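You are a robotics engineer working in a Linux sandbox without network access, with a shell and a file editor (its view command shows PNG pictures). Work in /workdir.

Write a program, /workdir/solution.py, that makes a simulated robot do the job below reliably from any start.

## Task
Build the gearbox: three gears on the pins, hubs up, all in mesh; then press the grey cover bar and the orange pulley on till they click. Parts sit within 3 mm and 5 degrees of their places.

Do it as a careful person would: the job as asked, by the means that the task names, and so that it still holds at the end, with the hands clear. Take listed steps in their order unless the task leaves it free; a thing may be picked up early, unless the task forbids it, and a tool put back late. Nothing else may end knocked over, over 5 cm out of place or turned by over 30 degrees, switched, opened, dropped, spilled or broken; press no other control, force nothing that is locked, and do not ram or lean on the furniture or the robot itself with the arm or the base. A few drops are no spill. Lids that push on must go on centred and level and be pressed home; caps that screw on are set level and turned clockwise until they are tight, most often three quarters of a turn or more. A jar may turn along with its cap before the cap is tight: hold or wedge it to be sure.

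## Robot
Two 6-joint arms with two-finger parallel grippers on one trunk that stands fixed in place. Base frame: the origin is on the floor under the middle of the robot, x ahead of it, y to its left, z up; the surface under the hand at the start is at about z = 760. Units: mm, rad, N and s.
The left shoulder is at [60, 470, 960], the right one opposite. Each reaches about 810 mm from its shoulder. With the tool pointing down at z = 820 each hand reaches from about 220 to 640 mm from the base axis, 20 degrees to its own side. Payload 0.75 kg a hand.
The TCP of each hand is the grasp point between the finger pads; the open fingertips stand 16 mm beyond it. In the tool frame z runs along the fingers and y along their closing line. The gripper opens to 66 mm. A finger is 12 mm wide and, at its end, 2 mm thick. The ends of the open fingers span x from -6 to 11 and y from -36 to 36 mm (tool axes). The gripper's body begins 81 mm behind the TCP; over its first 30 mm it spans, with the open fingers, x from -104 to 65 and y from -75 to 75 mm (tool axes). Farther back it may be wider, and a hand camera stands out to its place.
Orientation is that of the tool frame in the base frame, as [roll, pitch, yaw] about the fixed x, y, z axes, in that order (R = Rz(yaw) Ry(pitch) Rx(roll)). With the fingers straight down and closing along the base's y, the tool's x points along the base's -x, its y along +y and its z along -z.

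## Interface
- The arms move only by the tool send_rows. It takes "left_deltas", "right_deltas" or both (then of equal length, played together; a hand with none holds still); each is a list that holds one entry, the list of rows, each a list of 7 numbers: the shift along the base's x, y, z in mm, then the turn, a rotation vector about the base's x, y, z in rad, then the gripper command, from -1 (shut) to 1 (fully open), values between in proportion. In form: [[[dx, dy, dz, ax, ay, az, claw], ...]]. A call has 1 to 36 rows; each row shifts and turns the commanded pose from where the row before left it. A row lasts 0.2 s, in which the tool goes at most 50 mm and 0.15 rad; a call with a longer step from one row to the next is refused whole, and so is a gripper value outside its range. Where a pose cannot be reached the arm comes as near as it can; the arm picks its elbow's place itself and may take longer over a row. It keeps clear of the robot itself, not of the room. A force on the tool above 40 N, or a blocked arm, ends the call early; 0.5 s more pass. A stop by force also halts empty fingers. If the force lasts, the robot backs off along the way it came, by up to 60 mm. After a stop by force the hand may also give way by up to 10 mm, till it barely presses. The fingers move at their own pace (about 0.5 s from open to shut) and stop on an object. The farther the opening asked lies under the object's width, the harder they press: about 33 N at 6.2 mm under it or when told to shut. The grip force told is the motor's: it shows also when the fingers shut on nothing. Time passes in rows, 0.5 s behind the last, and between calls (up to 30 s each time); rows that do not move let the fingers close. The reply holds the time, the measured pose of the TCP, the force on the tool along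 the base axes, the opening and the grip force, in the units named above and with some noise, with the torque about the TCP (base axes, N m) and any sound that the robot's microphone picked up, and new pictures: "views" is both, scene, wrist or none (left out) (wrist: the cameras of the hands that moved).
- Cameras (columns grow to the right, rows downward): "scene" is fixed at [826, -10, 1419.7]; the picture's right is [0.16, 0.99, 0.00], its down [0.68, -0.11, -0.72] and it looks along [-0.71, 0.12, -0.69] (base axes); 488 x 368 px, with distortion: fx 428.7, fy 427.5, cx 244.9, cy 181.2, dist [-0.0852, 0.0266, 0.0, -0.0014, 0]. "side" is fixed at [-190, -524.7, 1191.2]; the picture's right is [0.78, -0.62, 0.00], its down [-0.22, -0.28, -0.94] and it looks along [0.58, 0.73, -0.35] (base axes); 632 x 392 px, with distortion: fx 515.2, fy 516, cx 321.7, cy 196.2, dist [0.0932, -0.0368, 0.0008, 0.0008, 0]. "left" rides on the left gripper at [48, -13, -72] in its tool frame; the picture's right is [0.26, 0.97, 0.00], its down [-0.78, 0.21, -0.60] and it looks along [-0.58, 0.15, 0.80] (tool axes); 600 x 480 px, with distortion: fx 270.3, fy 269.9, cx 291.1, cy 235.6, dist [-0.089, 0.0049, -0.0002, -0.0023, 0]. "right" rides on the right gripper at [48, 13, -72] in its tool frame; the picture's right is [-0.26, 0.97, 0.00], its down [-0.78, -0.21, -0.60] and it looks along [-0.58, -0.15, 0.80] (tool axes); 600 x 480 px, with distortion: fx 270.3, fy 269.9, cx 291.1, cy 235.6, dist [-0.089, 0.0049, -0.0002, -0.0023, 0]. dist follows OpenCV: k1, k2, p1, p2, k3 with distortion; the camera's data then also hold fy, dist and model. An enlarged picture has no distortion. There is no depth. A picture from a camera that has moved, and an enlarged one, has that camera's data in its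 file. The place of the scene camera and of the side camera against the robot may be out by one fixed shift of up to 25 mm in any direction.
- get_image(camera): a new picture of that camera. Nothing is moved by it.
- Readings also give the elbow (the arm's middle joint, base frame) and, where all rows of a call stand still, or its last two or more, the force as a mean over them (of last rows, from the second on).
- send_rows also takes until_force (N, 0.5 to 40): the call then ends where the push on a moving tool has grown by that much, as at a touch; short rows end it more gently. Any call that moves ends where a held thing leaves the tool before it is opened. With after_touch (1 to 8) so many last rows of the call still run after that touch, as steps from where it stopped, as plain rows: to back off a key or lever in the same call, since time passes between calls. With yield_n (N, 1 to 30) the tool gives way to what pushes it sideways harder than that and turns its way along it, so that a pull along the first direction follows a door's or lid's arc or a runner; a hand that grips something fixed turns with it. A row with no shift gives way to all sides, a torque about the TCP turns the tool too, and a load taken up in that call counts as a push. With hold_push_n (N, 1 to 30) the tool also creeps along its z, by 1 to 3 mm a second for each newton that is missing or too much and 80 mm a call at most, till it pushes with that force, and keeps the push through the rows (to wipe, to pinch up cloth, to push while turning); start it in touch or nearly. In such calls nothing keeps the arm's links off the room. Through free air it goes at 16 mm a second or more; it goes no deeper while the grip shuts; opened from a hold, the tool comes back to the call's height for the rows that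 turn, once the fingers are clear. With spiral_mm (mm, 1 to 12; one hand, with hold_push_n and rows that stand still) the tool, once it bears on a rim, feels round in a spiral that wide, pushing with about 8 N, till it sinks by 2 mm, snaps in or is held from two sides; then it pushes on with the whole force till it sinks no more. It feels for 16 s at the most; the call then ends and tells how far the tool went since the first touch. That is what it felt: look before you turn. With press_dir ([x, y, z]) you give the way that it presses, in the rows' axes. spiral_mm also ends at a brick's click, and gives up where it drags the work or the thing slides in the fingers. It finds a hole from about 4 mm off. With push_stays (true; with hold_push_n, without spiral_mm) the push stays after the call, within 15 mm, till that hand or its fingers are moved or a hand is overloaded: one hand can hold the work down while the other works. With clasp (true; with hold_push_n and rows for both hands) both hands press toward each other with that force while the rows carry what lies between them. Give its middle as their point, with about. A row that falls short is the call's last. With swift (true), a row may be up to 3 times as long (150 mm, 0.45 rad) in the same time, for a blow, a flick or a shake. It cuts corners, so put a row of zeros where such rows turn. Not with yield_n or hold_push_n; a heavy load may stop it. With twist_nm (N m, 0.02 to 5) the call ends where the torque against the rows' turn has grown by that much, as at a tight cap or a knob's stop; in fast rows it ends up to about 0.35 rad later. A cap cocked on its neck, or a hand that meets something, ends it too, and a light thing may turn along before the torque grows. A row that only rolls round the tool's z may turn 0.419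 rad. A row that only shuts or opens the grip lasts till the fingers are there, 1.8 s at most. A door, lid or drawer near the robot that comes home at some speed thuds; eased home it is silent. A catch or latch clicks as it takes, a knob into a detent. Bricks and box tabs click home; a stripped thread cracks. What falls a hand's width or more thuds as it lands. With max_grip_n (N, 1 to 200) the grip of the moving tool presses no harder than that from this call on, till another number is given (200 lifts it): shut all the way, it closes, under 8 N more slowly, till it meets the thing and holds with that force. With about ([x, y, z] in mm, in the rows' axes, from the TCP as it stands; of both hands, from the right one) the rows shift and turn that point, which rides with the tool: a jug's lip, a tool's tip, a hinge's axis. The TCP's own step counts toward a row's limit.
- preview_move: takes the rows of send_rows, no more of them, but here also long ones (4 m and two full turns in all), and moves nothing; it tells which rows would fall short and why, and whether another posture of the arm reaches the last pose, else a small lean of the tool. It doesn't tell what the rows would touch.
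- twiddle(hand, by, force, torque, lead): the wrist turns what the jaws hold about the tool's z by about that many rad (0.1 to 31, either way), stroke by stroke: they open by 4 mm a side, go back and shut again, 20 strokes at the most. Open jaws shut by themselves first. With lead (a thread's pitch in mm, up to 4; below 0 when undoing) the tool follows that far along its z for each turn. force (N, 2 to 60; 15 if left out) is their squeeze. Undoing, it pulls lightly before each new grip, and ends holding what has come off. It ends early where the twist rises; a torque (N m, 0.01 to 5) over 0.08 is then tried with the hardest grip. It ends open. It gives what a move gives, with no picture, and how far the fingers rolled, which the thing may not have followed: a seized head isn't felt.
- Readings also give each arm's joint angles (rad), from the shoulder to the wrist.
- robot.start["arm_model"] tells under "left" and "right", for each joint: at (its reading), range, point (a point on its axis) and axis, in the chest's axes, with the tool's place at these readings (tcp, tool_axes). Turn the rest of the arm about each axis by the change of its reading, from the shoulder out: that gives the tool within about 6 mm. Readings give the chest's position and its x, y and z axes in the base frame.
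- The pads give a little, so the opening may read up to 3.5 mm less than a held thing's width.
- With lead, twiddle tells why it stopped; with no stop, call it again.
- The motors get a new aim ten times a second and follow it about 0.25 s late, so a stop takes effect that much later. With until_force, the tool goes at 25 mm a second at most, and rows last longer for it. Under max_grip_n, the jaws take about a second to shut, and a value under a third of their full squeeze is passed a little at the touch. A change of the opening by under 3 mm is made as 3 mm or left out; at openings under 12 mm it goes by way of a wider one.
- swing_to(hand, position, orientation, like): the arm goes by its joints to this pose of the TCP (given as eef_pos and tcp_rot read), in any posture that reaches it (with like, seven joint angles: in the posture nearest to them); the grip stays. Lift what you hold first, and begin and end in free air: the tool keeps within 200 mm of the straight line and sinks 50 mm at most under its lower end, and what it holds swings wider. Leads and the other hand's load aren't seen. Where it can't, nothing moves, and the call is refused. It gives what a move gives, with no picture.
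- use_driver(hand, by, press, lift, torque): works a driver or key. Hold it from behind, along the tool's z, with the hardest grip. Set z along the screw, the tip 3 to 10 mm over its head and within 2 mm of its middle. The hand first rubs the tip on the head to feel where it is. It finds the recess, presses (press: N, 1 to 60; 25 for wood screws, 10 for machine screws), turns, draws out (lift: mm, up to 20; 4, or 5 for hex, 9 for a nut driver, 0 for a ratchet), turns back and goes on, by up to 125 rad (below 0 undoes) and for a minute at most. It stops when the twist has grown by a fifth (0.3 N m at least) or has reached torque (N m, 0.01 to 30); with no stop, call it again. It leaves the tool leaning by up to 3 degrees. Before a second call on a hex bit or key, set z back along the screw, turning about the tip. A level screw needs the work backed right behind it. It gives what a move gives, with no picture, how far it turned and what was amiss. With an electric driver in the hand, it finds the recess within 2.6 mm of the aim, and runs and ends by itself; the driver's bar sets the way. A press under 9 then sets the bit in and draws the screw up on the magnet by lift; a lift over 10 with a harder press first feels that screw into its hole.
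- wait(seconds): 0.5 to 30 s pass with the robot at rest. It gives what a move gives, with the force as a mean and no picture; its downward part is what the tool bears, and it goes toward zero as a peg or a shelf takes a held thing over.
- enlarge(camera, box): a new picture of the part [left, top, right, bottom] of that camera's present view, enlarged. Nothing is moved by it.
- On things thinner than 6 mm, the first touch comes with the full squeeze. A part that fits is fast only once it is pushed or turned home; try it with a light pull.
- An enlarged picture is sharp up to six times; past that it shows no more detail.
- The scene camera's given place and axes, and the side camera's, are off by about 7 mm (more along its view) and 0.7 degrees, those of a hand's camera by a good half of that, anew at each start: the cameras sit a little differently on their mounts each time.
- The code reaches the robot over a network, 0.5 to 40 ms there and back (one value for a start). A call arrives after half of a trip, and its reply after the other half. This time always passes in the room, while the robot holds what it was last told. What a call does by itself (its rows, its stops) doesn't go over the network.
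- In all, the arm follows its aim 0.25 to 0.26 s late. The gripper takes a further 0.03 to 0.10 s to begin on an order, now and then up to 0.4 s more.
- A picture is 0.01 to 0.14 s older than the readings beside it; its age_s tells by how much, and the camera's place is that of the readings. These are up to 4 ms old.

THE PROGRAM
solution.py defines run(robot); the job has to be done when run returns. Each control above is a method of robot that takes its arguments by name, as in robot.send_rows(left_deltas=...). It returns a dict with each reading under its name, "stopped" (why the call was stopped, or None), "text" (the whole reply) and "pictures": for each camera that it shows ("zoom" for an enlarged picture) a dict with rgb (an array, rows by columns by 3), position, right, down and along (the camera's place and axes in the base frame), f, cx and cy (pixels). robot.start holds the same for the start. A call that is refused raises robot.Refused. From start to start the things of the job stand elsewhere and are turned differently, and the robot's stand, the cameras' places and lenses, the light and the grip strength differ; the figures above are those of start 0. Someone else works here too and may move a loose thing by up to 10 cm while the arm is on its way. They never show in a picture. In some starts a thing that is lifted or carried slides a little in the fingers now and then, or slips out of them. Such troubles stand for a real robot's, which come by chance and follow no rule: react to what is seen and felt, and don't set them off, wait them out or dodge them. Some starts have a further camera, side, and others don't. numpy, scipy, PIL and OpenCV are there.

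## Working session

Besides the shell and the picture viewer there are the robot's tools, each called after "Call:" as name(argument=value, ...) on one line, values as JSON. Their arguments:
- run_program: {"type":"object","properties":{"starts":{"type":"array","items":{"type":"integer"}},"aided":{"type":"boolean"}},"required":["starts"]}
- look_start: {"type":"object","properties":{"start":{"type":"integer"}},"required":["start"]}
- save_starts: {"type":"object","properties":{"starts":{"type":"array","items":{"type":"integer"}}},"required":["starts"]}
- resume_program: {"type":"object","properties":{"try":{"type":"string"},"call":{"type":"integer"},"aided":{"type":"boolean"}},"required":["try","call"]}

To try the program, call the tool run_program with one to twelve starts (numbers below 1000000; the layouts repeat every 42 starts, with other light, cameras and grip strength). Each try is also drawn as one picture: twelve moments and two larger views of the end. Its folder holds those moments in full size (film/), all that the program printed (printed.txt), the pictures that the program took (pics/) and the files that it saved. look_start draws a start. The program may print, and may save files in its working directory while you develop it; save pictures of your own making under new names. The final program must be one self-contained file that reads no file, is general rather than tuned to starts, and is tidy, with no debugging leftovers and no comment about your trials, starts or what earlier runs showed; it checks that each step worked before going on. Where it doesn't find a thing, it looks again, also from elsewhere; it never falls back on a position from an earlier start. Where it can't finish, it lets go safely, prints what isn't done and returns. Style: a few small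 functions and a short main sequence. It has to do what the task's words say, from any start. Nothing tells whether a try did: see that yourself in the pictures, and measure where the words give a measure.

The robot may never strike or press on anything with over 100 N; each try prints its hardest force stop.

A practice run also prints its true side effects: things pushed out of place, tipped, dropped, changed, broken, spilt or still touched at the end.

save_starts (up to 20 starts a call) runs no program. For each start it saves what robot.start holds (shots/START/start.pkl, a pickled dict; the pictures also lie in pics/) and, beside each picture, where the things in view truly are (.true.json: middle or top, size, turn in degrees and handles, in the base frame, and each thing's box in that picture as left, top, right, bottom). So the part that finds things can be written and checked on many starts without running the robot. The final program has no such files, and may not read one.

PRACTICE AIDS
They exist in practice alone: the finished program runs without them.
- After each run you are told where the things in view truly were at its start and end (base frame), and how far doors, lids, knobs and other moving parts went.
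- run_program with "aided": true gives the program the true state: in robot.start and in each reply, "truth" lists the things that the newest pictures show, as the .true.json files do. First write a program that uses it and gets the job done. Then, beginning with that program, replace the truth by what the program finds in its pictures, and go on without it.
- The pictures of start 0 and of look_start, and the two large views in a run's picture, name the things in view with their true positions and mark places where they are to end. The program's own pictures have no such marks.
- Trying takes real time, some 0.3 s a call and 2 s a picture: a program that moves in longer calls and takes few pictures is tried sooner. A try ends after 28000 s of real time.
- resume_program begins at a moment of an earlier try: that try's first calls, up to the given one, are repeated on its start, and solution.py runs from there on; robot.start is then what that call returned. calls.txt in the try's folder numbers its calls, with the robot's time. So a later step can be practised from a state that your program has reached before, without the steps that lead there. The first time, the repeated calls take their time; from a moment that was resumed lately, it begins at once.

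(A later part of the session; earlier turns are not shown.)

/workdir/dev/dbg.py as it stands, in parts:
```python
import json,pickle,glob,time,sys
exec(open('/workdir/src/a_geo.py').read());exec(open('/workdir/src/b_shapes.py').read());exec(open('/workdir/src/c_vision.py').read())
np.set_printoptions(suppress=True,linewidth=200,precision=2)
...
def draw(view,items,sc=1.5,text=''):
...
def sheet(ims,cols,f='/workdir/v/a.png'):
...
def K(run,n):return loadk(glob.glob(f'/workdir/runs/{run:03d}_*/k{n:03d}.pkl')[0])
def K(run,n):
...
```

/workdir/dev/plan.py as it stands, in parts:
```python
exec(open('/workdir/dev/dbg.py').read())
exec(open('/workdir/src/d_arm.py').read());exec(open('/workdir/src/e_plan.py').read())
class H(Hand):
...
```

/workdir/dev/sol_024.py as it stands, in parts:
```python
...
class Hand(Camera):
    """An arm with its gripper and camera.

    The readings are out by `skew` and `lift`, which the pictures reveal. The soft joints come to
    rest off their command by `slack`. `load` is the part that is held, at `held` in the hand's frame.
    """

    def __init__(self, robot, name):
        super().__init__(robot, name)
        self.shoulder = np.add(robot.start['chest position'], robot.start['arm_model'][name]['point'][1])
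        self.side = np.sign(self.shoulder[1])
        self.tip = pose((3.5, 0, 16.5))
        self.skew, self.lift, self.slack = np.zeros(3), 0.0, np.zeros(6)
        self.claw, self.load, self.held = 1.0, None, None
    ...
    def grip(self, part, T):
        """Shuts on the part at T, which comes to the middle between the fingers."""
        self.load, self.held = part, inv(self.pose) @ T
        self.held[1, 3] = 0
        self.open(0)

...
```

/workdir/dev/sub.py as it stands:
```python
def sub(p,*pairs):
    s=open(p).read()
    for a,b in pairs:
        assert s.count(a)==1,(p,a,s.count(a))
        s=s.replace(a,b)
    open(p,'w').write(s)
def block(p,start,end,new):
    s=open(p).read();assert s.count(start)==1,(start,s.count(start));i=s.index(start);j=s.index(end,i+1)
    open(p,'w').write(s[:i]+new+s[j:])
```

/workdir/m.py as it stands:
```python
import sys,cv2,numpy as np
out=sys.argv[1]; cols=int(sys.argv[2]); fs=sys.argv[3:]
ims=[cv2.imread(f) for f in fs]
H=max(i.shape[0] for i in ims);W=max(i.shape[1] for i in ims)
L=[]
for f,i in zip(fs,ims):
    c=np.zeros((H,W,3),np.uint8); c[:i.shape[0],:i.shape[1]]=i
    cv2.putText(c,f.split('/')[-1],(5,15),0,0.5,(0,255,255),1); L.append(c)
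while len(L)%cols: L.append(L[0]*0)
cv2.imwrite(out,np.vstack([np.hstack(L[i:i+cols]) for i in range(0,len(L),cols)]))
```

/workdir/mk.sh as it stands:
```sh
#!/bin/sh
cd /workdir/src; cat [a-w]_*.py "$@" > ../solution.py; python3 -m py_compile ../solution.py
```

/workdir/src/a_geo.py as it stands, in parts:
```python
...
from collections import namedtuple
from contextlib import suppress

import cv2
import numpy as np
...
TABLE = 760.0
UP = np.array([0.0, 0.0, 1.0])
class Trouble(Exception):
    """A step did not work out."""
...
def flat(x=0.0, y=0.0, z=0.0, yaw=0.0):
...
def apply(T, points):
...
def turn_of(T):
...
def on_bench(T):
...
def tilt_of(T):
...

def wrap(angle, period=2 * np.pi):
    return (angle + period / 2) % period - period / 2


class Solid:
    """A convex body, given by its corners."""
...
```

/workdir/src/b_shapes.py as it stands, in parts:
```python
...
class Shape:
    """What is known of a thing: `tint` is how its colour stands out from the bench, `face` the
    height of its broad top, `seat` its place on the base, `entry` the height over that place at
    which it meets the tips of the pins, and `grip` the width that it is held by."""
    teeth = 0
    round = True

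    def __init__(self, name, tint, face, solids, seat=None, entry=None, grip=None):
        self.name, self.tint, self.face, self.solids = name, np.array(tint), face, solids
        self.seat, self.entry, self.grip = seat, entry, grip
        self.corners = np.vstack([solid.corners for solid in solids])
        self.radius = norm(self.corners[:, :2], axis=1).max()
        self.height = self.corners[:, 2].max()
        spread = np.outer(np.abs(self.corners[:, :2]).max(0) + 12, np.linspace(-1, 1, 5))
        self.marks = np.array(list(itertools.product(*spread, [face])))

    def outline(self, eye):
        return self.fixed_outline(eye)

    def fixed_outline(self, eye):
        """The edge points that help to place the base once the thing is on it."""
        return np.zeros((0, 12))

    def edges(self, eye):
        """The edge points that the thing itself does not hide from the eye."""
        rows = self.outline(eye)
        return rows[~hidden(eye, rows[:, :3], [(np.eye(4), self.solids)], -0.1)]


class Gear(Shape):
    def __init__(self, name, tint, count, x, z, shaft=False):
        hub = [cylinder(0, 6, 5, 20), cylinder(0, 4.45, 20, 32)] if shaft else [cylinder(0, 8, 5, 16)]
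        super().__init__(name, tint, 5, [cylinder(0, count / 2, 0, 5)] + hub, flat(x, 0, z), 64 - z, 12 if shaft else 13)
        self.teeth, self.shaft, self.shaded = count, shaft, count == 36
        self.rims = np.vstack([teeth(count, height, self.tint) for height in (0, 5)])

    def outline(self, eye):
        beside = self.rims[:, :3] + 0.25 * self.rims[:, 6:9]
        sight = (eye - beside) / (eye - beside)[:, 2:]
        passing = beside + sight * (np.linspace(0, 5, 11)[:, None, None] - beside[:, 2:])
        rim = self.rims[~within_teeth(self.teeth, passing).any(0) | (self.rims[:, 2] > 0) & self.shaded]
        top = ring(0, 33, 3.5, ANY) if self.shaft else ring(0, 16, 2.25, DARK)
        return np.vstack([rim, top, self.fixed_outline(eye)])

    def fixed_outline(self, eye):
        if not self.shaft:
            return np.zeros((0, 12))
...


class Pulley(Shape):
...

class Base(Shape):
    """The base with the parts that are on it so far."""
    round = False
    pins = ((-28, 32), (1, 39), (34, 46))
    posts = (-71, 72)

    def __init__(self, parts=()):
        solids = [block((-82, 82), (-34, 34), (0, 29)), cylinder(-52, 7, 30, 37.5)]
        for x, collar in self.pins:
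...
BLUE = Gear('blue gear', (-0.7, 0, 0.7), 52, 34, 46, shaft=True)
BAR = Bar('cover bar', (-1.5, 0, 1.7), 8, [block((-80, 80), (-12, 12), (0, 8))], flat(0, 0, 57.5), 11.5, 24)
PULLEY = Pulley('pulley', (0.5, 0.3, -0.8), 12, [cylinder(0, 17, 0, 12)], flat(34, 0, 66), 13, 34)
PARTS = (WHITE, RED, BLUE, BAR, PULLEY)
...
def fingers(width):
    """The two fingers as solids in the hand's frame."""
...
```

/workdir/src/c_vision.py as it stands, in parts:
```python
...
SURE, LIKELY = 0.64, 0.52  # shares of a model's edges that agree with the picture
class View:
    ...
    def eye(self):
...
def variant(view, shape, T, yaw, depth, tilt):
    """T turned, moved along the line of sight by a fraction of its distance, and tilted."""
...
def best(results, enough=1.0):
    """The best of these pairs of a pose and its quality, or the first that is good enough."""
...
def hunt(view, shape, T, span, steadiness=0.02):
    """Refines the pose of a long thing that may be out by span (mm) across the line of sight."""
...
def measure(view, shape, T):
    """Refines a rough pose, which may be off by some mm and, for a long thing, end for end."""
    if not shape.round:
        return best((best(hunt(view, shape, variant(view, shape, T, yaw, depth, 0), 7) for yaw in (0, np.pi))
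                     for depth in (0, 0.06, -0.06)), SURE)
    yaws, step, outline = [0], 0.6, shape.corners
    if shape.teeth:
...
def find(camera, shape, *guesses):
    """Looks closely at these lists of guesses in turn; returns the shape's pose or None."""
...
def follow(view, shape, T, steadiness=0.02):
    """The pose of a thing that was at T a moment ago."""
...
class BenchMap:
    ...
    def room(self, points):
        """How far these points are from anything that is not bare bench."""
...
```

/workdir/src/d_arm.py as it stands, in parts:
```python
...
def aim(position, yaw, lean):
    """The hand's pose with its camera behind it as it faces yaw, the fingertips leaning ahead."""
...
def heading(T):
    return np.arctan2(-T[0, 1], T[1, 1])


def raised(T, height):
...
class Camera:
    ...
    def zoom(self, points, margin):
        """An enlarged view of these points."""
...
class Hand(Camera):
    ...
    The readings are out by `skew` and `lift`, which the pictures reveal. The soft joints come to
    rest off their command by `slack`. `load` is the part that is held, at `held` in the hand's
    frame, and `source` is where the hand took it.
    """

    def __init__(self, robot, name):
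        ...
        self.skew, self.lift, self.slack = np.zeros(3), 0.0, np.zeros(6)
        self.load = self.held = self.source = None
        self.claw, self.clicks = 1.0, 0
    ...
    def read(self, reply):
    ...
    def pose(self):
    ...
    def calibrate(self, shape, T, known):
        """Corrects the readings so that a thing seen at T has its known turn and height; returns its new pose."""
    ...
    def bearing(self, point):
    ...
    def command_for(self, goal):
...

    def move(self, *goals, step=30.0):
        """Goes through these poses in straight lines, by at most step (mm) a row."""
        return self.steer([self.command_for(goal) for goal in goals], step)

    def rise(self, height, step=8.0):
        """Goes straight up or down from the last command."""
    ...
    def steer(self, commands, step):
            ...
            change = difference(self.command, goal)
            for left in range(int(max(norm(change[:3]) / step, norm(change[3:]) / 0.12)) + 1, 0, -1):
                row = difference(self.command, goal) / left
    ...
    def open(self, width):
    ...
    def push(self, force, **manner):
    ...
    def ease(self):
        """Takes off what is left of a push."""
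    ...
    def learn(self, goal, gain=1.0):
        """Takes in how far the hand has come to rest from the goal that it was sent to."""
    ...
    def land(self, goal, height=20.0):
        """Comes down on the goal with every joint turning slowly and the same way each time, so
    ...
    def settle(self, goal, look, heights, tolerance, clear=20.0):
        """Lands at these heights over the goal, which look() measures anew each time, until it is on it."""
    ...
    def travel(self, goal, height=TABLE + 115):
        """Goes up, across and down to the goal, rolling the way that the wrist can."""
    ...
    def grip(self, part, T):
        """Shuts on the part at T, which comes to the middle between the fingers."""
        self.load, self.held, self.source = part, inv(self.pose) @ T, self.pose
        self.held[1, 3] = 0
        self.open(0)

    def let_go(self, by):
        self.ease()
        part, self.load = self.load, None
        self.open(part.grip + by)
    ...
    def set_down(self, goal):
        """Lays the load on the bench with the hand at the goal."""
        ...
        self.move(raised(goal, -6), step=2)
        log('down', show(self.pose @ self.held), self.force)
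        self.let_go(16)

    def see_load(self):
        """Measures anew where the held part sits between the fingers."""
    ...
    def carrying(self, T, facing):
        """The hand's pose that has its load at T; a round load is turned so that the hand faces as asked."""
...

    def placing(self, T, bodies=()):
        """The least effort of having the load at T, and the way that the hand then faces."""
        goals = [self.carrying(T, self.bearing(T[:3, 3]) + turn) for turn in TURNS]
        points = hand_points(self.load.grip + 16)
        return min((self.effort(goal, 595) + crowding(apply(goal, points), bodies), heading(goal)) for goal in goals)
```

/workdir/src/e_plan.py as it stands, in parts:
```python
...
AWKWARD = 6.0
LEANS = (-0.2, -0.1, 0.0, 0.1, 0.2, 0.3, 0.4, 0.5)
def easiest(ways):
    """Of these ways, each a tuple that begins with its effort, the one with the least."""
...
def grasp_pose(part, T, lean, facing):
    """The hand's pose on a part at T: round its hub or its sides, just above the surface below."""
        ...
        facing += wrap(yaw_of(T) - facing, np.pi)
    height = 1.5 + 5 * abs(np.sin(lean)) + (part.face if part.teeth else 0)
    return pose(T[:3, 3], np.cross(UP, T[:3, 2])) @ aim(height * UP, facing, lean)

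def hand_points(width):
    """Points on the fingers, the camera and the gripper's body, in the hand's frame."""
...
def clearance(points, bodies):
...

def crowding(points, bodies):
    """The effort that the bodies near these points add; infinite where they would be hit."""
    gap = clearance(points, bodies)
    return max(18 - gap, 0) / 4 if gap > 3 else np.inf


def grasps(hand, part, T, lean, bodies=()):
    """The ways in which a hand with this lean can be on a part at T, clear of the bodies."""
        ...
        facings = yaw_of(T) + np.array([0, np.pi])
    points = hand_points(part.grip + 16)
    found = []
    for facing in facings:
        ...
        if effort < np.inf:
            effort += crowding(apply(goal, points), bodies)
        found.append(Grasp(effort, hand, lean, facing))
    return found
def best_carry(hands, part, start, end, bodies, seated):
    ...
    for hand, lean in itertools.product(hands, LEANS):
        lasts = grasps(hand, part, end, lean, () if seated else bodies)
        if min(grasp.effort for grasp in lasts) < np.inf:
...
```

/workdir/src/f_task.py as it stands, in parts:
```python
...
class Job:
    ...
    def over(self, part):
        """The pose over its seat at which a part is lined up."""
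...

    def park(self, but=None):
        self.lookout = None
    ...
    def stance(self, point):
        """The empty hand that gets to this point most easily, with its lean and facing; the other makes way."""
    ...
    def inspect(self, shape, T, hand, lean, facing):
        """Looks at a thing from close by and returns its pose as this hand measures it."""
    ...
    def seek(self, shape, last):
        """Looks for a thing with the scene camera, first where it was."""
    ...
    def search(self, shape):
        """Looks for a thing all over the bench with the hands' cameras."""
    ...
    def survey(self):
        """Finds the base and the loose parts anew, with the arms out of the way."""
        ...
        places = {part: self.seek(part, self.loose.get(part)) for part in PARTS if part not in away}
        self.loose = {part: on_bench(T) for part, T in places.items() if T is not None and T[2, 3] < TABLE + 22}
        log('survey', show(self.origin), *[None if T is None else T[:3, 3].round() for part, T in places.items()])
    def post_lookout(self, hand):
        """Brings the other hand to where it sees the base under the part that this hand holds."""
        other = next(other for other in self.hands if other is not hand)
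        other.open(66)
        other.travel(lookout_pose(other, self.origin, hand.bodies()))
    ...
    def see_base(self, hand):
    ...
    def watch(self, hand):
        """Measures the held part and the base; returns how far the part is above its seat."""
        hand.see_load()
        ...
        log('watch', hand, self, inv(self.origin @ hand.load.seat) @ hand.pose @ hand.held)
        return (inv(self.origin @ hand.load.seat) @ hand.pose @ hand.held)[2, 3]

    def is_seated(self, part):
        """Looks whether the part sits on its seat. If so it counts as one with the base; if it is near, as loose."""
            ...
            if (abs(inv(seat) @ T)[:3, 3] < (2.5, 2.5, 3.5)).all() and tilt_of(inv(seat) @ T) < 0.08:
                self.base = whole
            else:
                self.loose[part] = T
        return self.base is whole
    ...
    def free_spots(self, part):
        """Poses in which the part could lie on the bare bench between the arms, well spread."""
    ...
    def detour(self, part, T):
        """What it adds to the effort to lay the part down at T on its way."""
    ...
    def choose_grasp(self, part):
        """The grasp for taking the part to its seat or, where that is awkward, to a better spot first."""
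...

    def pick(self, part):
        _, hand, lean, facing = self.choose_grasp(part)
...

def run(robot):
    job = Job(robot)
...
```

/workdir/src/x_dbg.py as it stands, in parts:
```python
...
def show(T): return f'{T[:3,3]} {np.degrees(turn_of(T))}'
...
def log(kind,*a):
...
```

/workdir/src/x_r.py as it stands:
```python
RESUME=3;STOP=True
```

```bash
cd /workdir; cp -r src src_bak29; python3 - <<'E'
exec(open('dev/dbg.py').read())
R={}
for f in sorted(glob.glob('runs/02[89]_*/k*.pkl')):
    k=pickle.load(open(f,'rb'))
    if k['kind']=='measure' and k['pose'][2,3]>1300 and k['q']>.52:R.setdefault(k['name'],[]).append((tilt_of(k['T']),k['T'][2,3]-760,abs(k['T'][2,0]),k['q']))
for n,a in R.items():
    a=np.array(a);print(n,len(a),'tilt',np.percentile(a[:,0],[50,90,99,100]),'z',np.percentile(a[:,1],[0,5,50,95,100]),'pitch',a[:,2].max().round(3),'q',np.percentile(a[:,3],[0,5,50]))
E
```

```text
base 146 tilt [0.01 0.02 0.02 0.02] z [-0.58 -0.2   0.55 14.67 22.83] pitch 0.02 q [0.7  0.76 0.83]
white gear 21 tilt [0.01 0.01 0.01 0.01] z [ 1.75  2.36  5.31 20.98 52.08] pitch 0.013 q [0.78 0.78 0.83]
red gear 43 tilt [0.01 0.02 0.02 0.02] z [-6.83 -6.62 -1.2   7.34  8.72] pitch 0.016 q [0.66 0.7  0.86]
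blue gear 65 tilt [0.01 0.02 0.02 0.02] z [-5.53 -3.99 -1.44 13.4  16.53] pitch 0.014 q [0.77 0.82 0.86]
cover bar 99 tilt [0.01 0.02 0.02 0.02] z [ 0.16  0.51  3.13  9.25 18.78] pitch 0.019 q [0.88 0.92 0.96]
pulley 131 tilt [0.01 0.01 0.01 0.02] z [-1.94 -1.49  1.48 18.6  69.7 ] pitch 0.014 q [0.88 0.92 0.94]
```

```bash
cd /workdir; python3 - <<'E'
exec(open('dev/sub.py').read())
sub('src/a_geo.py',
('''def wrap(angle''','''def resting(T):
    """A roughly measured pose, set flat on the bench unless the thing clearly lies on something else."""
    return T if T[2, 3] > TABLE + 22 or tilt_of(T) > 0.06 else on_bench(T)


def wrap(angle'''),
('from contextlib import suppress\n','from contextlib import suppress\nfrom functools import lru_cache\n'))

sub('src/b_shapes.py',
('''    which it meets the tips of the pins, and `grip` the width that it is held by."""
    teeth = 0
''','''    which it meets the tips of the pins. It is held by the width `grip`, above the height `ledge`."""
    teeth = ledge = 0
'''),
('''class Gear(Shape):
    def''','''class Gear(Shape):
    ledge = 5

    def'''),
('''class Base(Shape):''','''class StandingBar(Shape):
    """The bar as it may come to rest after a fall, on one of its long edges."""
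    round, ledge = False, 14

    def outline(self, eye):
        side = np.sign(eye[1])
        rows = BAR.outline(np.array([eye[0], eye[2] - 12, 4 + abs(eye[1])]))
        rows[:, :3] += (0, 12, -4)
        rows[:, :9] = (rows[:, :9].reshape(-1, 3, 3)[..., [0, 2, 1]] * (1, side, 1)).reshape(-1, 9)
        return rows if abs(eye[1]) > 0.2 * eye[2] else rows[(rows[:, 2] > 23) | (abs(rows[:, 0]) > 79)]


class Base(Shape):'''),
('''    posts = (-71, 72)
''','''    posts = (-71, 72)
    tips = [(x, 0, 64) for x, _ in pins] + [(x, 0, 68) for x in posts]
'''),
('''PULLEY = Pulley(''','''STANDING_BAR = StandingBar('cover bar', BAR.tint, 24, [block((-80, 80), (-4, 4), (0, 24))], grip=40)
PULLEY = Pulley('''))

sub('src/c_vision.py',
('''    """Refines a rough pose, which may be off by some mm and, for a long thing, end for end."""
    if not shape.round:
        return best((best(hunt(view, shape, variant(view, shape, T, yaw, depth, 0), 7) for yaw in (0, np.pi))
                     for depth in (0, 0.06, -0.06)), SURE)
''','''    """Refines a rough pose, which may be off by some mm and, for a long thing, end for end or in its slope."""
    if not shape.round:
        slopes = [T @ pose(turn=(0, slope, 0)) for slope in ((0, 0.22, -0.22) if shape is BAR else [0])]
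        return best((best(hunt(view, shape, variant(view, shape, S, yaw, depth, 0), 7) for yaw in (0, np.pi))
                     for S in slopes for depth in (0, 0.06, -0.06)), SURE)
'''))

sub('src/d_arm.py',
('''    return np.arctan2(-T[0, 1], T[1, 1])
''','''    return np.arctan2(-T[0, 1] - T[1, 0], T[1, 1] - T[0, 0])
'''),
('''`load` is the part that is held, at `held` in the hand's
    frame, and `source` is where the hand took it.
''','''`load` is the part that is held, at `held` in the hand's frame.
'''),
('self.load = self.held = self.source = None','self.load = self.held = None'),
('''        self.load, self.held, self.source = part, inv(self.pose) @ T, self.pose
''','''        self.load, self.held = part, inv(self.pose) @ T
'''),
('''    def move(self, *goals, step=30.0):
        """Goes through these poses in straight lines, by at most step (mm) a row."""
        return self.steer([self.command_for(goal) for goal in goals], step)
''','''    def move(self, *goals, step=None):
        """Goes through these poses in straight lines, by at most step (mm) a row; gently with a load."""
        return self.steer([self.command_for(goal) for goal in goals], step or (8.0 if self.load else 30.0))
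'''),
('''norm(change[3:]) / 0.12)) + 1''','''norm(change[3:]) / min(step / 120, 0.12))) + 1'''),
('''    def placing(self, T, bodies=()):''','''    def placing(self, T, bodies=None):'''),
('''        points = hand_points(self.load.grip + 16)
        return min((self.effort(goal, 595) + crowding(apply(goal, points), bodies), heading(goal)) for goal in goals)
''','''        return min((self.effort(goal, 595) + crowding(self.load, T, goal, bodies), heading(goal)) for goal in goals)
'''))

sub('src/e_plan.py',
('(part.face if part.teeth else 0)','part.ledge'),
('def hand_points(width):','@lru_cache(None)\ndef hand_points(width):'),
('''def crowding(points, bodies):
    """The effort that the bodies near these points add; infinite where they would be hit."""
    gap = clearance(points, bodies)
''','''def crowding(part, T, goal, bodies):
    """The effort that the bodies add with the hand at the goal on a part at T; infinite where they would be hit.
    With None for them the part is on its seat, among the tips of the other pins and the posts."""
    if bodies is None:
        tips = apply(inv(part.seat), Base.tips)
        jaws = Solid(np.vstack([finger.corners for finger in fingers(part.grip + 8)]))
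        gap = 2 * clearance(apply(T, tips[abs(tips[:, 0]) > 9]), [(goal, [jaws])])
    else:
        gap = clearance(apply(goal, hand_points(part.grip + 16)), bodies)
'''),
('def grasps(hand, part, T, lean, bodies=()):','def grasps(hand, part, T, lean, bodies):'),
('''    points = hand_points(part.grip + 16)
    found''','''    found'''),
('crowding(apply(goal, points), bodies)\n        found','crowding(part, T, goal, bodies)\n        found'),
('() if seated else bodies','None if seated else bodies'))

sub('src/f_task.py',
('''    def park(self, but=None):''','''    def other(self, hand):
        return next(other for other in self.hands if other is not hand)

    def park(self, but=None):'''),
('''{part: on_bench(T) for part, T in places.items() if T is not None and T[2, 3] < TABLE + 22}''','''{part: resting(T) for part, T in places.items() if T is not None}'''),
('''        other = next(other for other in self.hands if other is not hand)
        other.open''','''        other = self.other(hand)
        other.open'''),
('returns how far the part is above its seat.','returns how far the part is from its seat.'),
('''        return (inv(self.origin @ hand.load.seat) @ hand.pose @ hand.held)[2, 3]
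''','''        return (T - self.origin @ hand.load.seat)[:3, 3]
'''),
('''                self.base = whole
            else:''','''                self.base = whole
                self.loose.pop(part, None)
            else:'''))
block('src/f_task.py','    def pick(self, part):','def run(robot)','''    def approach(self, shape, T, grasp):
        """Brings the open fingers round a thing near T; returns its pose."""
        _, hand, lean, facing = grasp
        log('plan', shape.name, hand.name, lean, round(wrap(facing - hand.bearing(T[:3, 3])), 1))
        self.park(but=hand)
        hand.open(66)
        T = self.inspect(shape, T, hand, lean, facing)

        def look():
            nonlocal T
            T = hand.calibrate(shape, follow(hand.zoom(apply(T, shape.corners), 8), shape, T), T)
            return grasp_pose(shape, T, lean, facing)

        hand.open(shape.grip + 16)
        hand.settle(grasp_pose(shape, T, lean, facing), look, (shape.height + 12, 6, 0, 0, 0, 0), (1.5, 2.5, 1.3), shape.height + 16)
        return T

    def pick(self, part):
        grasp = self.choose_grasp(part)
        grasp.hand.grip(part, self.approach(part, self.loose[part], grasp))
        del self.loose[part]
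        grasp.hand.rise(30)
        grasp.hand.see_load()

    def topple(self, T):
        """Tips the bar, which stands on its edge at T, over to the side with more room."""
        bodies = self.bodies(BAR)
        grasp = easiest(grasp for hand in self.hands for lean in LEANS for grasp in grasps(hand, STANDING_BAR, T, lean, bodies))
        if grasp.effort == np.inf:
            raise Trouble('the cover bar stands on its edge out of reach')
        T = self.approach(STANDING_BAR, T, grasp)
        beside = [np.linspace(*apply(T, [(-80, y, 0), (80, y, 0)]), 11) for y in (-40, 40)]
        way = max(beside, key=lambda points: min(self.bench.room(points), clearance(points, bodies)))[5] - T[:3, 3]
        grasp.hand.move(pose(way) @ grasp.hand.pose, step=3)
        grasp.hand.rise(50)

    def turn_over(self, giver):
        """Turns the held bar over: both hands roll on their sides, and the other takes it from the far face."""
        taker = self.other(giver)
        taker.open(66)
        giver.travel(pose((380, 0, TABLE + 175), (-giver.side * np.pi / 2, 0, 0)) @ aim((0, 0, 0), 0, giver.lean))
        giver.see_load()
        T = giver.pose @ giver.held @ pose((0, 0, BAR.height), (np.pi, 0, 0))

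        def goal():
            return T @ flat(yaw=0 if T[0, 0] > 0 else np.pi) @ aim((28, 0, -2), 0, 0.2)

        for back in (110, 60, 25, 0):
            taker.travel(goal() @ flat(z=-back))
            taker.learn(goal() @ flat(z=-back))
            seen = find(taker, BAR, [T @ flat(x, y) for x in (0, -18, 18) for y in (0, -18, 18)])
            if seen is None:
                raise Trouble('the other hand does not see the cover bar')
            T = seen
            log('take', back, show(inv(goal()) @ taker.pose), taker.force, giver.force)
        taker.grip(BAR, T)
        giver.load = None
        giver.open(66)
        giver.park()
        taker.see_load()

    def deliver(self, hand, to_seat=True):
        """Takes the held part to its seat or, where that is awkward, to a better spot; tells whether to its seat."""
        part = hand.load
        direct, facing = hand.placing(self.over(part)) if to_seat else (np.inf, None)
        ways = [(direct, None)]
        for T in self.free_spots(part) if direct > AWKWARD else ():
            effort, turned = hand.placing(T, self.bodies(part))
            if effort < np.inf:
                ways.append((effort + self.detour(part, T), hand.carrying(T, turned)))
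        effort, aside = easiest(ways)
        if effort == np.inf:
            raise Trouble(f'there is no place in reach for the {part.name}')
        if aside is None:
            self.set_on(hand, facing)
        else:
            hand.set_down(aside)
        return aside is None

    # ---- fitting

    def set_on(self, hand, facing):
        """Lines the held part up over its pins, brings it down on them and lets go."""
        part, beside = hand.load, False
        clear = 8 + (BLUE.seat[2, 3] + BLUE.height - part.seat[2, 3] if part is BAR else part.entry)

        def goal_at(height):
            return hand.carrying(self.origin @ raised(part.seat, height), facing)

        def look():
            self.watch(hand)
            return goal_at(clear)

        self.origin = self.inspect(self.base, on_bench(self.origin), hand, hand.lean, facing)
        hand.travel(goal_at(clear + 20))
        if part is BAR:
            self.post_lookout(hand)
        for _ in range(6):
            if not beside:
                hand.settle(look(), look, (8, 0, 0, 0, 0), (1.3, 1.3, 3))
            hand.land(goal_at(part.entry - 5), clear - part.entry + 12)
            offset = self.watch(hand)
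            beside = offset[2] > part.entry - 2 and norm(offset[:2]) > 1.15
            if beside:
                hand.slack[:2] -= 0.7 * offset[:2]
            elif self.lower(hand, offset) < part.entry - 8:
                return hand.let_go(8 if part.teeth else 16)
            hand.rise(clear - part.entry + 22)
        raise Trouble(f'the {part.name} does not find its pins')

    def lower(self, hand, offset):
        """Slides the part down its pins, feeling round where it bears on their tips; returns the gap that is left."""
        snags = 0
        while offset[2] > 3.5 and norm(offset[:2]) < 3.5 and snags < 3:
            gap = offset[2]
            if hand.force[2] < 6:
                hand.rise(-min(gap, 15), 2)
            elif snags == 0 or gap < hand.load.entry - 4:
                hand.push(8, yield_n=3)
            else:
                hand.push(10, spiral_mm=4)
            offset = self.watch(hand)
            snags += offset[2] > gap - 1
        hand.ease()
        return offset[2]

    def press(self, part):
        """Presses the part down with the fingertips, one on either side of its hole; tells whether it clicked."""
        hand, lean, facing = self.stance(apply(self.origin @ part.seat, part.height * UP))

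        def goal():
            return aim(apply(self.origin @ part.seat, (part.height + 8) * UP), facing, lean) @ pose((5 * lean, 0, 0))

        def look():
            self.see_base(hand)
            return goal()

        clicks = self.clicks
        hand.open(16 if part.round else 12)
        hand.travel(raised(goal(), 30))
        hand.settle(look(), look, (10, 0, 0, 0), (2, 2, 3))
        hand.rise(-8, 2)
        for force in (12, 20, 26, 30, 30, 30):
            if self.clicks == clicks:
                hand.push(force, yield_n=1)
                log('press', force, hand.force, hand.pose[:3, 3] - goal()[:3, 3])
        hand.ease()
        hand.rise(40)
        return self.clicks > clicks

    def recover(self, part):
        """Finds a part that is neither in a hand nor on its seat, and has it lie flat."""
        standing = self.seek(STANDING_BAR, None) if part is BAR else None
        if standing is not None:
            self.topple(on_bench(standing))
            self.survey()
        if part not in self.loose:
            self.loose[part] = self.search(part)

    def attempt(self, part, clicks):
        """Goes on with a part from wherever it is now; returns True once it is on for good."""
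        self.survey()
        lying = part in self.loose and self.loose[part][2, 3] < TABLE + 22
        if not (self.holder or lying or self.is_seated(part) or part in self.loose):
            self.recover(part)
        if part in self.loose:
            self.pick(part)
        if self.holder:
            if not self.deliver(self.holder):
                return False
            if not self.is_seated(part):
                raise Trouble(f'the {part.name} is not on its seat')
        if part.teeth or self.clicks > clicks or self.press(part) or self.press(part):
            return True
        if part is BAR:  # its faces look alike, but it clicks on only one way up
            self.base, self.loose[part] = Base(PARTS[:3]), self.origin @ part.seat
            self.pick(part)
            self.turn_over(self.holder)
        raise Trouble(f'the {part.name} does not click')

    def fit(self, part):
        """Fits one part. After a failed step it looks afresh; after every third it takes the part anew."""
        clicks, reason = self.clicks, 'it cannot be brought to its seat'
        for number in range(1, 15):
            try:
                if self.holder and number % 3 == 0:
                    self.deliver(self.holder, to_seat=False)
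                if self.attempt(part, clicks):
                    return
            except self.troubles as trouble:
                reason = trouble
                log('trouble:', trouble)
        raise Trouble(reason)

    def finish(self):
        """Lays down what is still held and takes the hands clear."""
        if self.holder:
            with suppress(*self.troubles):
                self.deliver(self.holder, to_seat=False)
        self.park()


''')
sub('src/d_arm.py',('''    def let_go(self, by):
        self.ease()
''','''    def let_go(self, by):
'''),('''        log('down', show(self.pose @ self.held), self.force)
''','''        log('down', show(self.pose @ self.held), self.force)
        self.ease()
'''))
E
./mk.sh x_dbg.py; python3 - <<'E'
exec(open('/workdir/dev/dbg.py').read())
ims=[]
for n in (150,151,152):
    v,sh,k=K('029_start28',n);t=time.time()
    T0=on_bench(k['T0']) if n<152 else on_bench(k['T0'])
    T,q=measure(v,STANDING_BAR,T0);print(n,T0[:3,3],T[:3,3],np.degrees(turn_of(T)),q,time.time()-t);ims.append(draw(v,[(STANDING_BAR,T)],1.2))
sheet(ims,3)
E
time python3 dev/plan.py
```

```text
150 [376. -18. 760.] [402.27 -31.74 790.14] [-1.41 -4.99 48.93] 0.5348837209302325 1.545865774154663
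151 [358. -45. 760.] [372.47 -36.18 763.23] [-0.21 -0.44 51.59] 0.7475083056478405 1.0442817211151123
152 [ 400. -132.  760.] [ 419.65 -139.82  777.03] [ -2.06   8.7  175.35] 0.24916943521594684 1.3998324871063232
 1 [448.  96.] -85  0.2 L 0.0 360 527 |  0.4 L 0.1 438 528 |  0.8 L 0.2 473 533 | ------------------ |  4.3 R 0.5 542 566
 2 [394. -11.] -83  2.2 R 0.2 426 559 |  1.2 L 0.3 440 531 |  2.1 L 0.4 382 540 |  4.3 R-0.1 456 564 |  0.5 R 0.1 332 536
 3 [367.  21.] -108  2.5 R 0.3 518 549 |  1.2 R 0.3 396 523 |  0.8 L 0.2 405 533 |  1.6 L 0.2 511 531 |  3.7 L 0.4 562 493
 6 [375.  47.] -71  2.6 L 0.5 538 419 |  2.1 R 0.4 433 539 |  0.8 L 0.2 375 528 | ------------------ |  1.5 R 0.3 368 533
 7 [393. -41.] -90  1.1 R 0.2 292 536 |  2.4 L 0.4 442 545 |  2.8 L 0.5 370 542 |  3.9 R 0.0 562 555 |  0.0 R 0.0 370 531
 8 [402.  73.] -180  7.9 R 0.5 346 573 |  3.6 R 0.5 405 558 |  0.0 L 0.0 398 514 |  2.3 L 0.0 474 536 |  2.3 R 0.5 421 530
 9 [480.   3.] -74  5.3 R 0.5 410 564 |  3.5 L 0.4 364 563 |  2.1 R 0.4 359 539 |  4.0 L 0.5 533 545 |  1.9 R 0.4 441 542
10 [481. -90.] -88  2.1 R 0.2 461 556 | ------------------ | ------------------ |  3.7 R 0.5 555 515 | ------------------
12 [477. -17.] -99  7.1 R 0.4 330 561 |  4.5 L 0.5 378 559 |  5.7 L 0.5 458 566 |  3.2 R 0.5 429 540 |  1.3 R 0.3 419 536
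14 [464.   8.] 75  1.6 R 0.3 392 544 |  2.5 L 0.5 365 530 |  1.5 L 0.3 430 541 | 11.9 R 0.3 569 579 |  3.5 R 0.5 486 562
17 [446. -78.] -97  4.0 R 0.5 543 529 | ------------------ | ------------------ |  2.1 R 0.0 503 562 | ------------------
19 [448.  21.] -101  8.1 R 0.5 461 567 |  2.0 L 0.3 358 547 |  2.5 L 0.3 377 560 |  3.1 L 0.5 443 543 |  1.9 R 0.3 361 544
20 [414. -87.] 156  0.5 R 0.0 412 540 |  3.0 R 0.5 544 425 |  2.3 L 0.5 384 535 | ------------------ |  0.5 R 0.0 507 526
21 [464. -15.] -86  5.4 R 0.5 377 544 |  4.0 L 0.4 401 566 |  3.6 L 0.5 372 562 |  3.6 R 0.5 420 549 |  1.2 R 0.3 516 534
22 [461.  28.] -86  9.7 R 0.5 521 576 |  2.2 L 0.4 383 532 |  2.0 L 0.5 461 527 |  2.7 L 0.4 538 543 |  6.9 L 0.5 562 530
23 [475. -32.] -94  5.1 R 0.4 481 559 |  6.3 L 0.5 437 569 |  2.8 R 0.5 546 496 |  2.7 R 0.5 444 535 |  1.2 R 0.3 416 526
24 [476. -32.] 118  2.7 R 0.5 469 497 |  3.2 L 0.5 453 553 |  2.0 L 0.4 422 543 | ------------------ |  2.6 R 0.5 394 536
25 [380.  28.] -84  3.5 R 0.3 512 565 |  0.4 L 0.1 427 535 |  1.4 L 0.2 298 543 |  5.2 R-0.2 435 570 |  3.5 L 0.5 541 482
26 [450. -30.] -90  2.8 L 0.5 545 528 |  4.6 L 0.4 472 569 |  3.7 L 0.5 386 564 | ------------------ |  0.8 R 0.2 375 534
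27 [425. 179.] 95  2.7 L 0.3 546 440 | ------------------ |  2.6 L 0.4 544 384 |  1.3 L 0.0 481 481 | ------------------
28 [ 414. -152.] -13  9.0 R 0.5 582 420 | ------------------ |  3.5 R 0.5 560 417 | ------------------ |  1.6 R 0.4 528 426
29 [481.  -7.] -93  7.4 R 0.5 353 563 |  4.5 L 0.5 469 554 |  4.4 L 0.5 429 564 |  4.3 R 0.5 549 557 |  1.6 R 0.4 458 527
30 [476.  89.] 86  7.0 L 0.5 572 538 | ------------------ |  0.4 L 0.1 354 533 |  2.1 L 0.3 397 537 |  1.2 L 0.3 529 493
31 [493.  18.] 92  3.5 R 0.5 434 548 |  3.1 L 0.5 394 542 |  1.6 L 0.4 460 525 | ------------------ | ------------------
33 [471.  18.] -108 12.1 R 0.5 428 580 |  3.1 R 0.4 395 560 |  2.7 L 0.5 402 532 |  6.2 R 0.5 491 551 |  2.3 L 0.5 450 534
37 [457. -99.] 89  3.1 R 0.3 550 477 | ------------------ |  5.0 L 0.5 463 569 |  3.5 R-0.1 544 541 |  1.5 R 0.2 429 538
38 [334. -37.] -86  1.8 L 0.3 542 495 |  1.2 L 0.3 453 522 |  2.1 L 0.4 367 532 | ------------------ |  0.0 R 0.0 492 501
real	0m9.774s
user	0m9.872s
sys	0m0.092s
```

View /workdir/v/a.png

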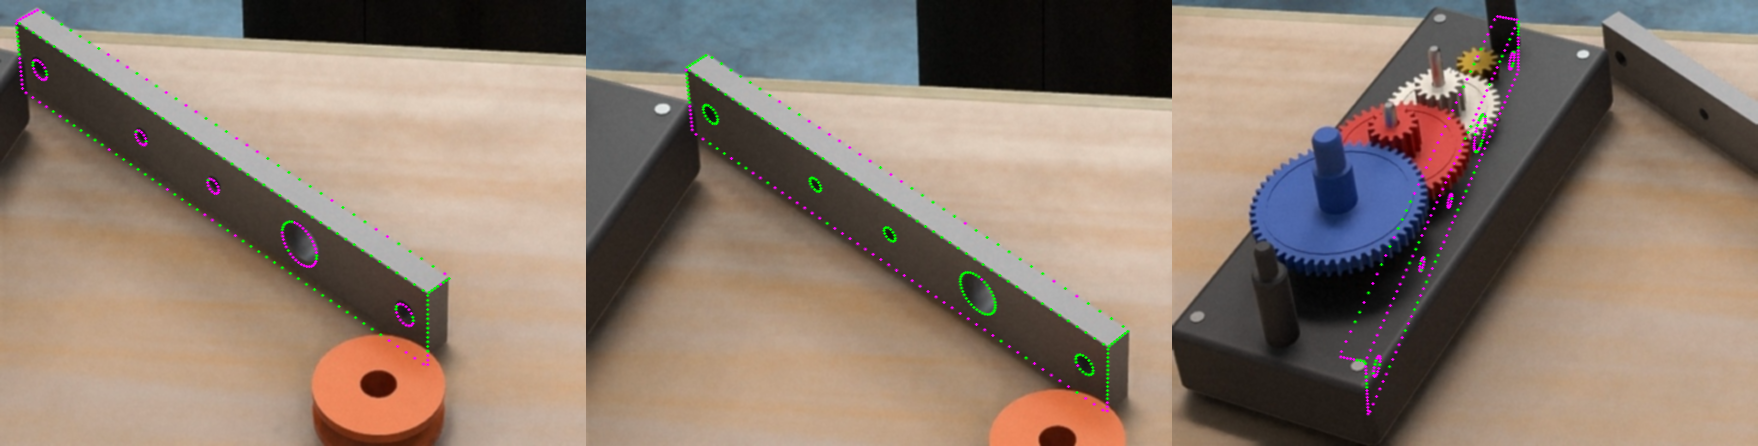

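```bash
cd /workdir; python3 - <<'E'
exec(open('dev/sub.py').read())
sub('src/e_plan.py',
('''        gap = 2 * clearance(apply(T, tips[abs(tips[:, 0]) > 9]), [(goal, [jaws])])
    else:
        gap = clearance(apply(goal, hand_points(part.grip + 16)), bodies)
''','''        return max(5 - clearance(apply(T, tips[abs(tips[:, 0]) > 9]), [(goal, [jaws])]), 0) / 3
    gap = clearance(apply(goal, hand_points(part.grip + 16)), bodies)
'''))
E
./mk.sh x_dbg.py x_r.py; python3 dev/plan.py | grep -E "^( 8|12|19|22|33|29)"
```

```text
12 [477. -17.] -99  4.6 R 0.4 330 561 |  3.9 L 0.5 378 559 |  4.2 L 0.5 458 566 |  3.2 R 0.5 429 540 |  1.3 R 0.3 419 536
22 [461.  28.] -86  6.2 R 0.5 521 561 |  1.5 L 0.3 392 542 |  2.0 L 0.5 461 527 |  2.7 L 0.4 538 543 |  6.9 L 0.5 562 530
29 [481.  -7.] -93  5.0 R 0.5 353 563 |  3.4 L 0.5 469 554 |  3.7 L 0.5 429 564 |  4.3 R 0.5 549 557 |  1.6 R 0.4 458 527
33 [471.  18.] -108  5.3 R 0.5 428 565 |  2.5 R 0.5 379 539 |  2.3 L 0.5 402 532 |  6.2 R 0.5 491 551 |  2.3 L 0.5 450 534
```

Call:
resume_program(try="029_start28", call=337, aided=true)

```text
start 28: the program ran to its end; ended at 5143 s after 1561 calls; force stops 0; side effects: gear cover on the floor; picture: runs/032_start28/film.png
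truly, at the start (base frame, mm): gearbox base middle [414.0, -152.0, 794.0], turned -13.0 degrees; white gear middle [459.0, 87.0, 768.0], turned -120.0 degrees; red gear middle [430.0, 208.0, 768.0], turned -4.0 degrees; blue gear middle [517.0, 11.0, 776.0], turned -173.0 degrees; cover bar middle [348.0, 186.0, 764.0], turned 94.0 degrees; pulley middle [444.0, 7.0, 766.0], turned 83.0 degrees; green practice board middle [595.0, 65.0, 774.0], turned -90.0 degrees; soldering iron middle [661.0, -56.0, 799.0], turned -90.0 degrees; steel board holder middle [595.0, 65.0, 767.0], turned -90.0 degrees; test button middle [626.0, 238.0, 780.0], slid to -0.0 (shut 0.0, open 2.0); soldering iron rest middle [660.0, -40.0, 783.0], turned -90.0 degrees; first bay contact spring middle [676.0, 130.0, 791.0], slid to -0.0 (shut 0.0, open 2.0); second bay contact spring middle [677.0, 96.0, 791.0], slid to -0.0 (shut 0.0, open 2.0)
truly, at the end (base frame, mm): gearbox base middle [413.0, -156.0, 794.0], turned -16.0 degrees; white gear middle [386.0, -149.0, 800.0], turned -151.0 degrees; red gear middle [414.0, -156.0, 807.0], turned -50.0 degrees; blue gear middle [446.0, -166.0, 822.0], turned 151.0 degrees; cover bar middle [108.0, -929.0, 4.0], turned -25.0 degrees; pulley middle [444.0, 7.0, 766.0], turned 83.0 degrees; empty white reel middle [535.0, -495.0, 772.0], turned -70.0 degrees; kitchen scale tare button middle [624.0, -425.0, 779.0], slid to -0.0 (shut 0.0, open 2.0); top desk drawer middle [485.0, -419.0, 618.0], slid to 0.0 (shut 0.0, open 360.0); test button middle [626.0, 238.0, 780.0], slid to -0.0 (shut 0.0, open 2.0)
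truly, parts that move: test button slides from 0 (shut) to 2 (open) mm: -0 at the start, -0 to -0 on the way, -0 at the end; first bay contact spring slides from 0 (shut) to 2 (open) mm: -0 at the start, -0 to -0 on the way, -0 at the end; second bay contact spring slides from 0 (shut) to 2 (open) mm: -0 at the start, -0 to -0 on the way, -0 at the end; kitchen scale tare button slides from 0 (shut) to 2 (open) mm: -0 at the start, -0 to -0 on the way, -0 at the end; top desk drawer slides from 0 (shut) to 360 (open) mm: 0 at the start, 0 to 0 on the way, 0 at the end; servo dial turns from 0 (shut) to 180 (open) degrees: 0 at the start, 0 to 0 on the way, 0 at the end; motor switch slides from 0 (shut) to 12 (open) mm: 0 at the start, 0 to 0 on the way, 0 at the end; yellow bell button slides from 0 (shut) to 2 (open) mm: -0 at the start, -0 to -0 on the way, -0 at the end
c7 #-1 heard: thud, thud
c127 #69 the cover bar is nowhere to be seen
c237 #137 the cover bar is nowhere to be seen
c347 #205 the cover bar is nowhere to be seen
c457 #273 the cover bar is nowhere to be seen
c567 #341 the cover bar is nowhere to be seen
c677 #409 the cover bar is nowhere to be seen
c787 #477 the cover bar is nowhere to be seen
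c897 #545 the cover bar is nowhere to be seen
c1007 #613 the cover bar is nowhere to be seen
c1117 #681 the cover bar is nowhere to be seen
c1227 #749 the cover bar is nowhere to be seen
c1337 #817 the cover bar is nowhere to be seen
c1447 #885 the cover bar is nowhere to be seen
c1557 #953 the cover bar is nowhere to be seen
Not fitted: cover bar, pulley (the cover bar is nowhere to be seen).
```

```bash
cd /workdir; head -8 runs/032_start28/log.txt | cut -c1-200; sed -n 333,352p runs/032_start28/calls.txt; ls runs/032_start28/film runs/032_start28/pics | head -40
```

```text
c6 #-1 fingers 450 0.94 [ 1.7 -1.6 17.9] q 
c7 #-1 heard heard: thud, thud q 
c9 #-1 fingers 370 0.94 [ 1.1  2.2 21.8] q 
c27 #8 survey [ 410.53 -152.68  760.  ] [  0.     0.   -15.98] None [444.  12. 762.] q 0.82 0.83 0.18 0.25 0.36 0.16 0.24 0.96
c127 #69 trouble: the cover bar is nowhere to be seen q 0.15 0.33 0.30 0.06 0.01 0.00 0.00 0.04
c137 #76 survey [ 410.61 -152.66  760.  ] [  0.     0.   -15.96] None [444.  12. 762.] q 0.80 0.36 0.24 0.18 0.16 0.26 0.97
c237 #137 trouble: the cover bar is nowhere to be seen q 0.14 0.35 0.30 0.05 0.00 0.00 0.05 0.19
c247 #144 survey [ 410.48 -152.7   760.  ] [  0.     0.   -15.98] None [444.  12. 762.] q 0.80 0.35 0.18 0.24 0.18 0.25 0.96
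333 566.8 s send_rows
334 568.1 s send_rows
335 568.1 s enlarge
336 573.5 s send_rows
337 577.0 s send_rows
338 577.0 s get_image
339 577.0 s get_image
340 577.0 s get_image
341 578.2 s send_rows
342 578.2 s get_image
343 580.6 s send_rows
344 580.6 s get_image
345 583.0 s send_rows
346 583.0 s get_image
347 584.3 s send_rows
348 587.8 s send_rows
349 587.8 s get_image
350 590.2 s send_rows
351 590.2 s get_image
352 590.2 s get_image
runs/032_start28/film:
00_471s.png
01_718s.png
02_1019s.png
03_1601s.png
04_2388s.png
05_2882s.png
06_3199s.png
07_3767s.png
08_4195s.png
09_4572s.png
10_4841s.png
11_5143s.png

runs/032_start28/pics:
1000_left.json
1000_left.png
1001_zoom.json
1001_zoom.png
1002_zoom.json
1002_zoom.png
1003_zoom.json
1003_zoom.png
1004_zoom.json
1004_zoom.png
1005_zoom.json
1005_zoom.png
1008_left.json
1008_left.png
1009_zoom.json
1009_zoom.png
1010_zoom.json
1010_zoom.png
1011_zoom.json
1011_zoom.png
1012_zoom.json
1012_zoom.png
1013_zoom.json
1013_zoom.png
1017_right.json
```

```bash
cd /workdir; ls runs/032_start28/pics | sort -n | head -12; python3 m.py v/a.png 3 $(ls runs/032_start28/pics/*.png | sort -t/ -k4 -n | head -6); sed -n 333,338p runs/029_start28/calls.txt; sed -n 280,290p runs/032_start28/calls.txt; du -sh runs
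```

```text
384_scene.json
384_scene.png
385_left.json
385_left.png
386_right.json
386_right.png
388_left.json
388_left.png
390_left.json
390_left.png
392_left.json
392_left.png
333 566.8 s send_rows
334 568.1 s send_rows
335 568.1 s enlarge
336 571.2 s send_rows
337 574.8 s send_rows
338 574.8 s get_image
280 463.3 s send_rows
281 463.3 s enlarge
282 468.7 s send_rows
283 468.7 s enlarge
284 469.8 s send_rows
285 471.1 s send_rows
286 471.1 s enlarge
287 473.5 s send_rows
288 477.0 s send_rows
289 477.0 s get_image
290 477.1 s enlarge
3.4G	runs
```

View /workdir/v/a.png

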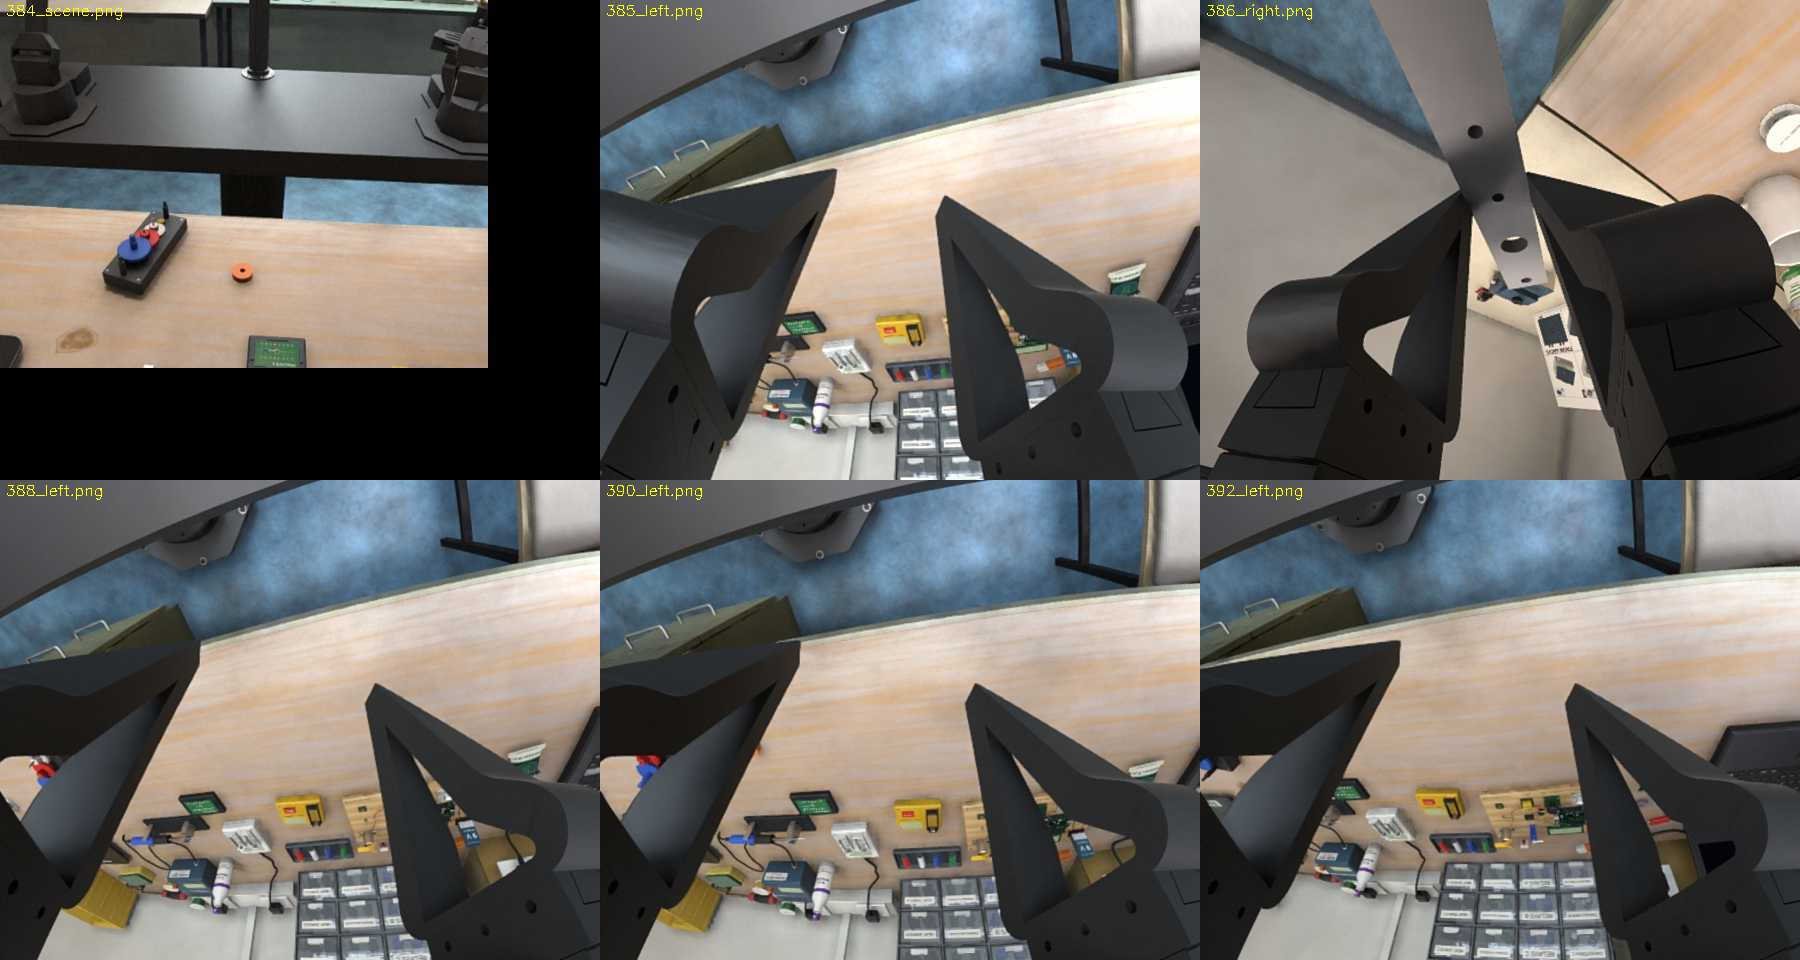

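```bash
cd /workdir; df -h . | tail -1; for r in runs/0[01]* runs/02[0-7]* runs/032*; do rm -rf $r/pics; done; rm -f runs/032*/[dk][0-9]*; du -sh runs; python3 - <<'E'
exec(open('dev/sub.py').read())
block('src/f_task.py','    def fit(self, part):','    def finish','''    def fit(self, part):
        """Fits one part. After a failed step it looks afresh; after every third it takes the part anew."""
        clicks, reasons = self.clicks, [f'the {part.name} cannot be brought to its seat']
        for number in range(1, 15):
            try:
                if self.holder and number % 3 == 0:
                    self.deliver(self.holder, to_seat=False)
                if self.attempt(part, clicks):
                    return
            except self.troubles as trouble:
                reasons.append(str(trouble))
                log('trouble:', trouble)
            if reasons.count(reasons[-1]) > 4:
                break
        raise Trouble(reasons[-1])

''')
E
./mk.sh x_dbg.py x_r.py
```

```text
/dev/vda        252G  5.0G   77G   7% /
2.1G	runs
```

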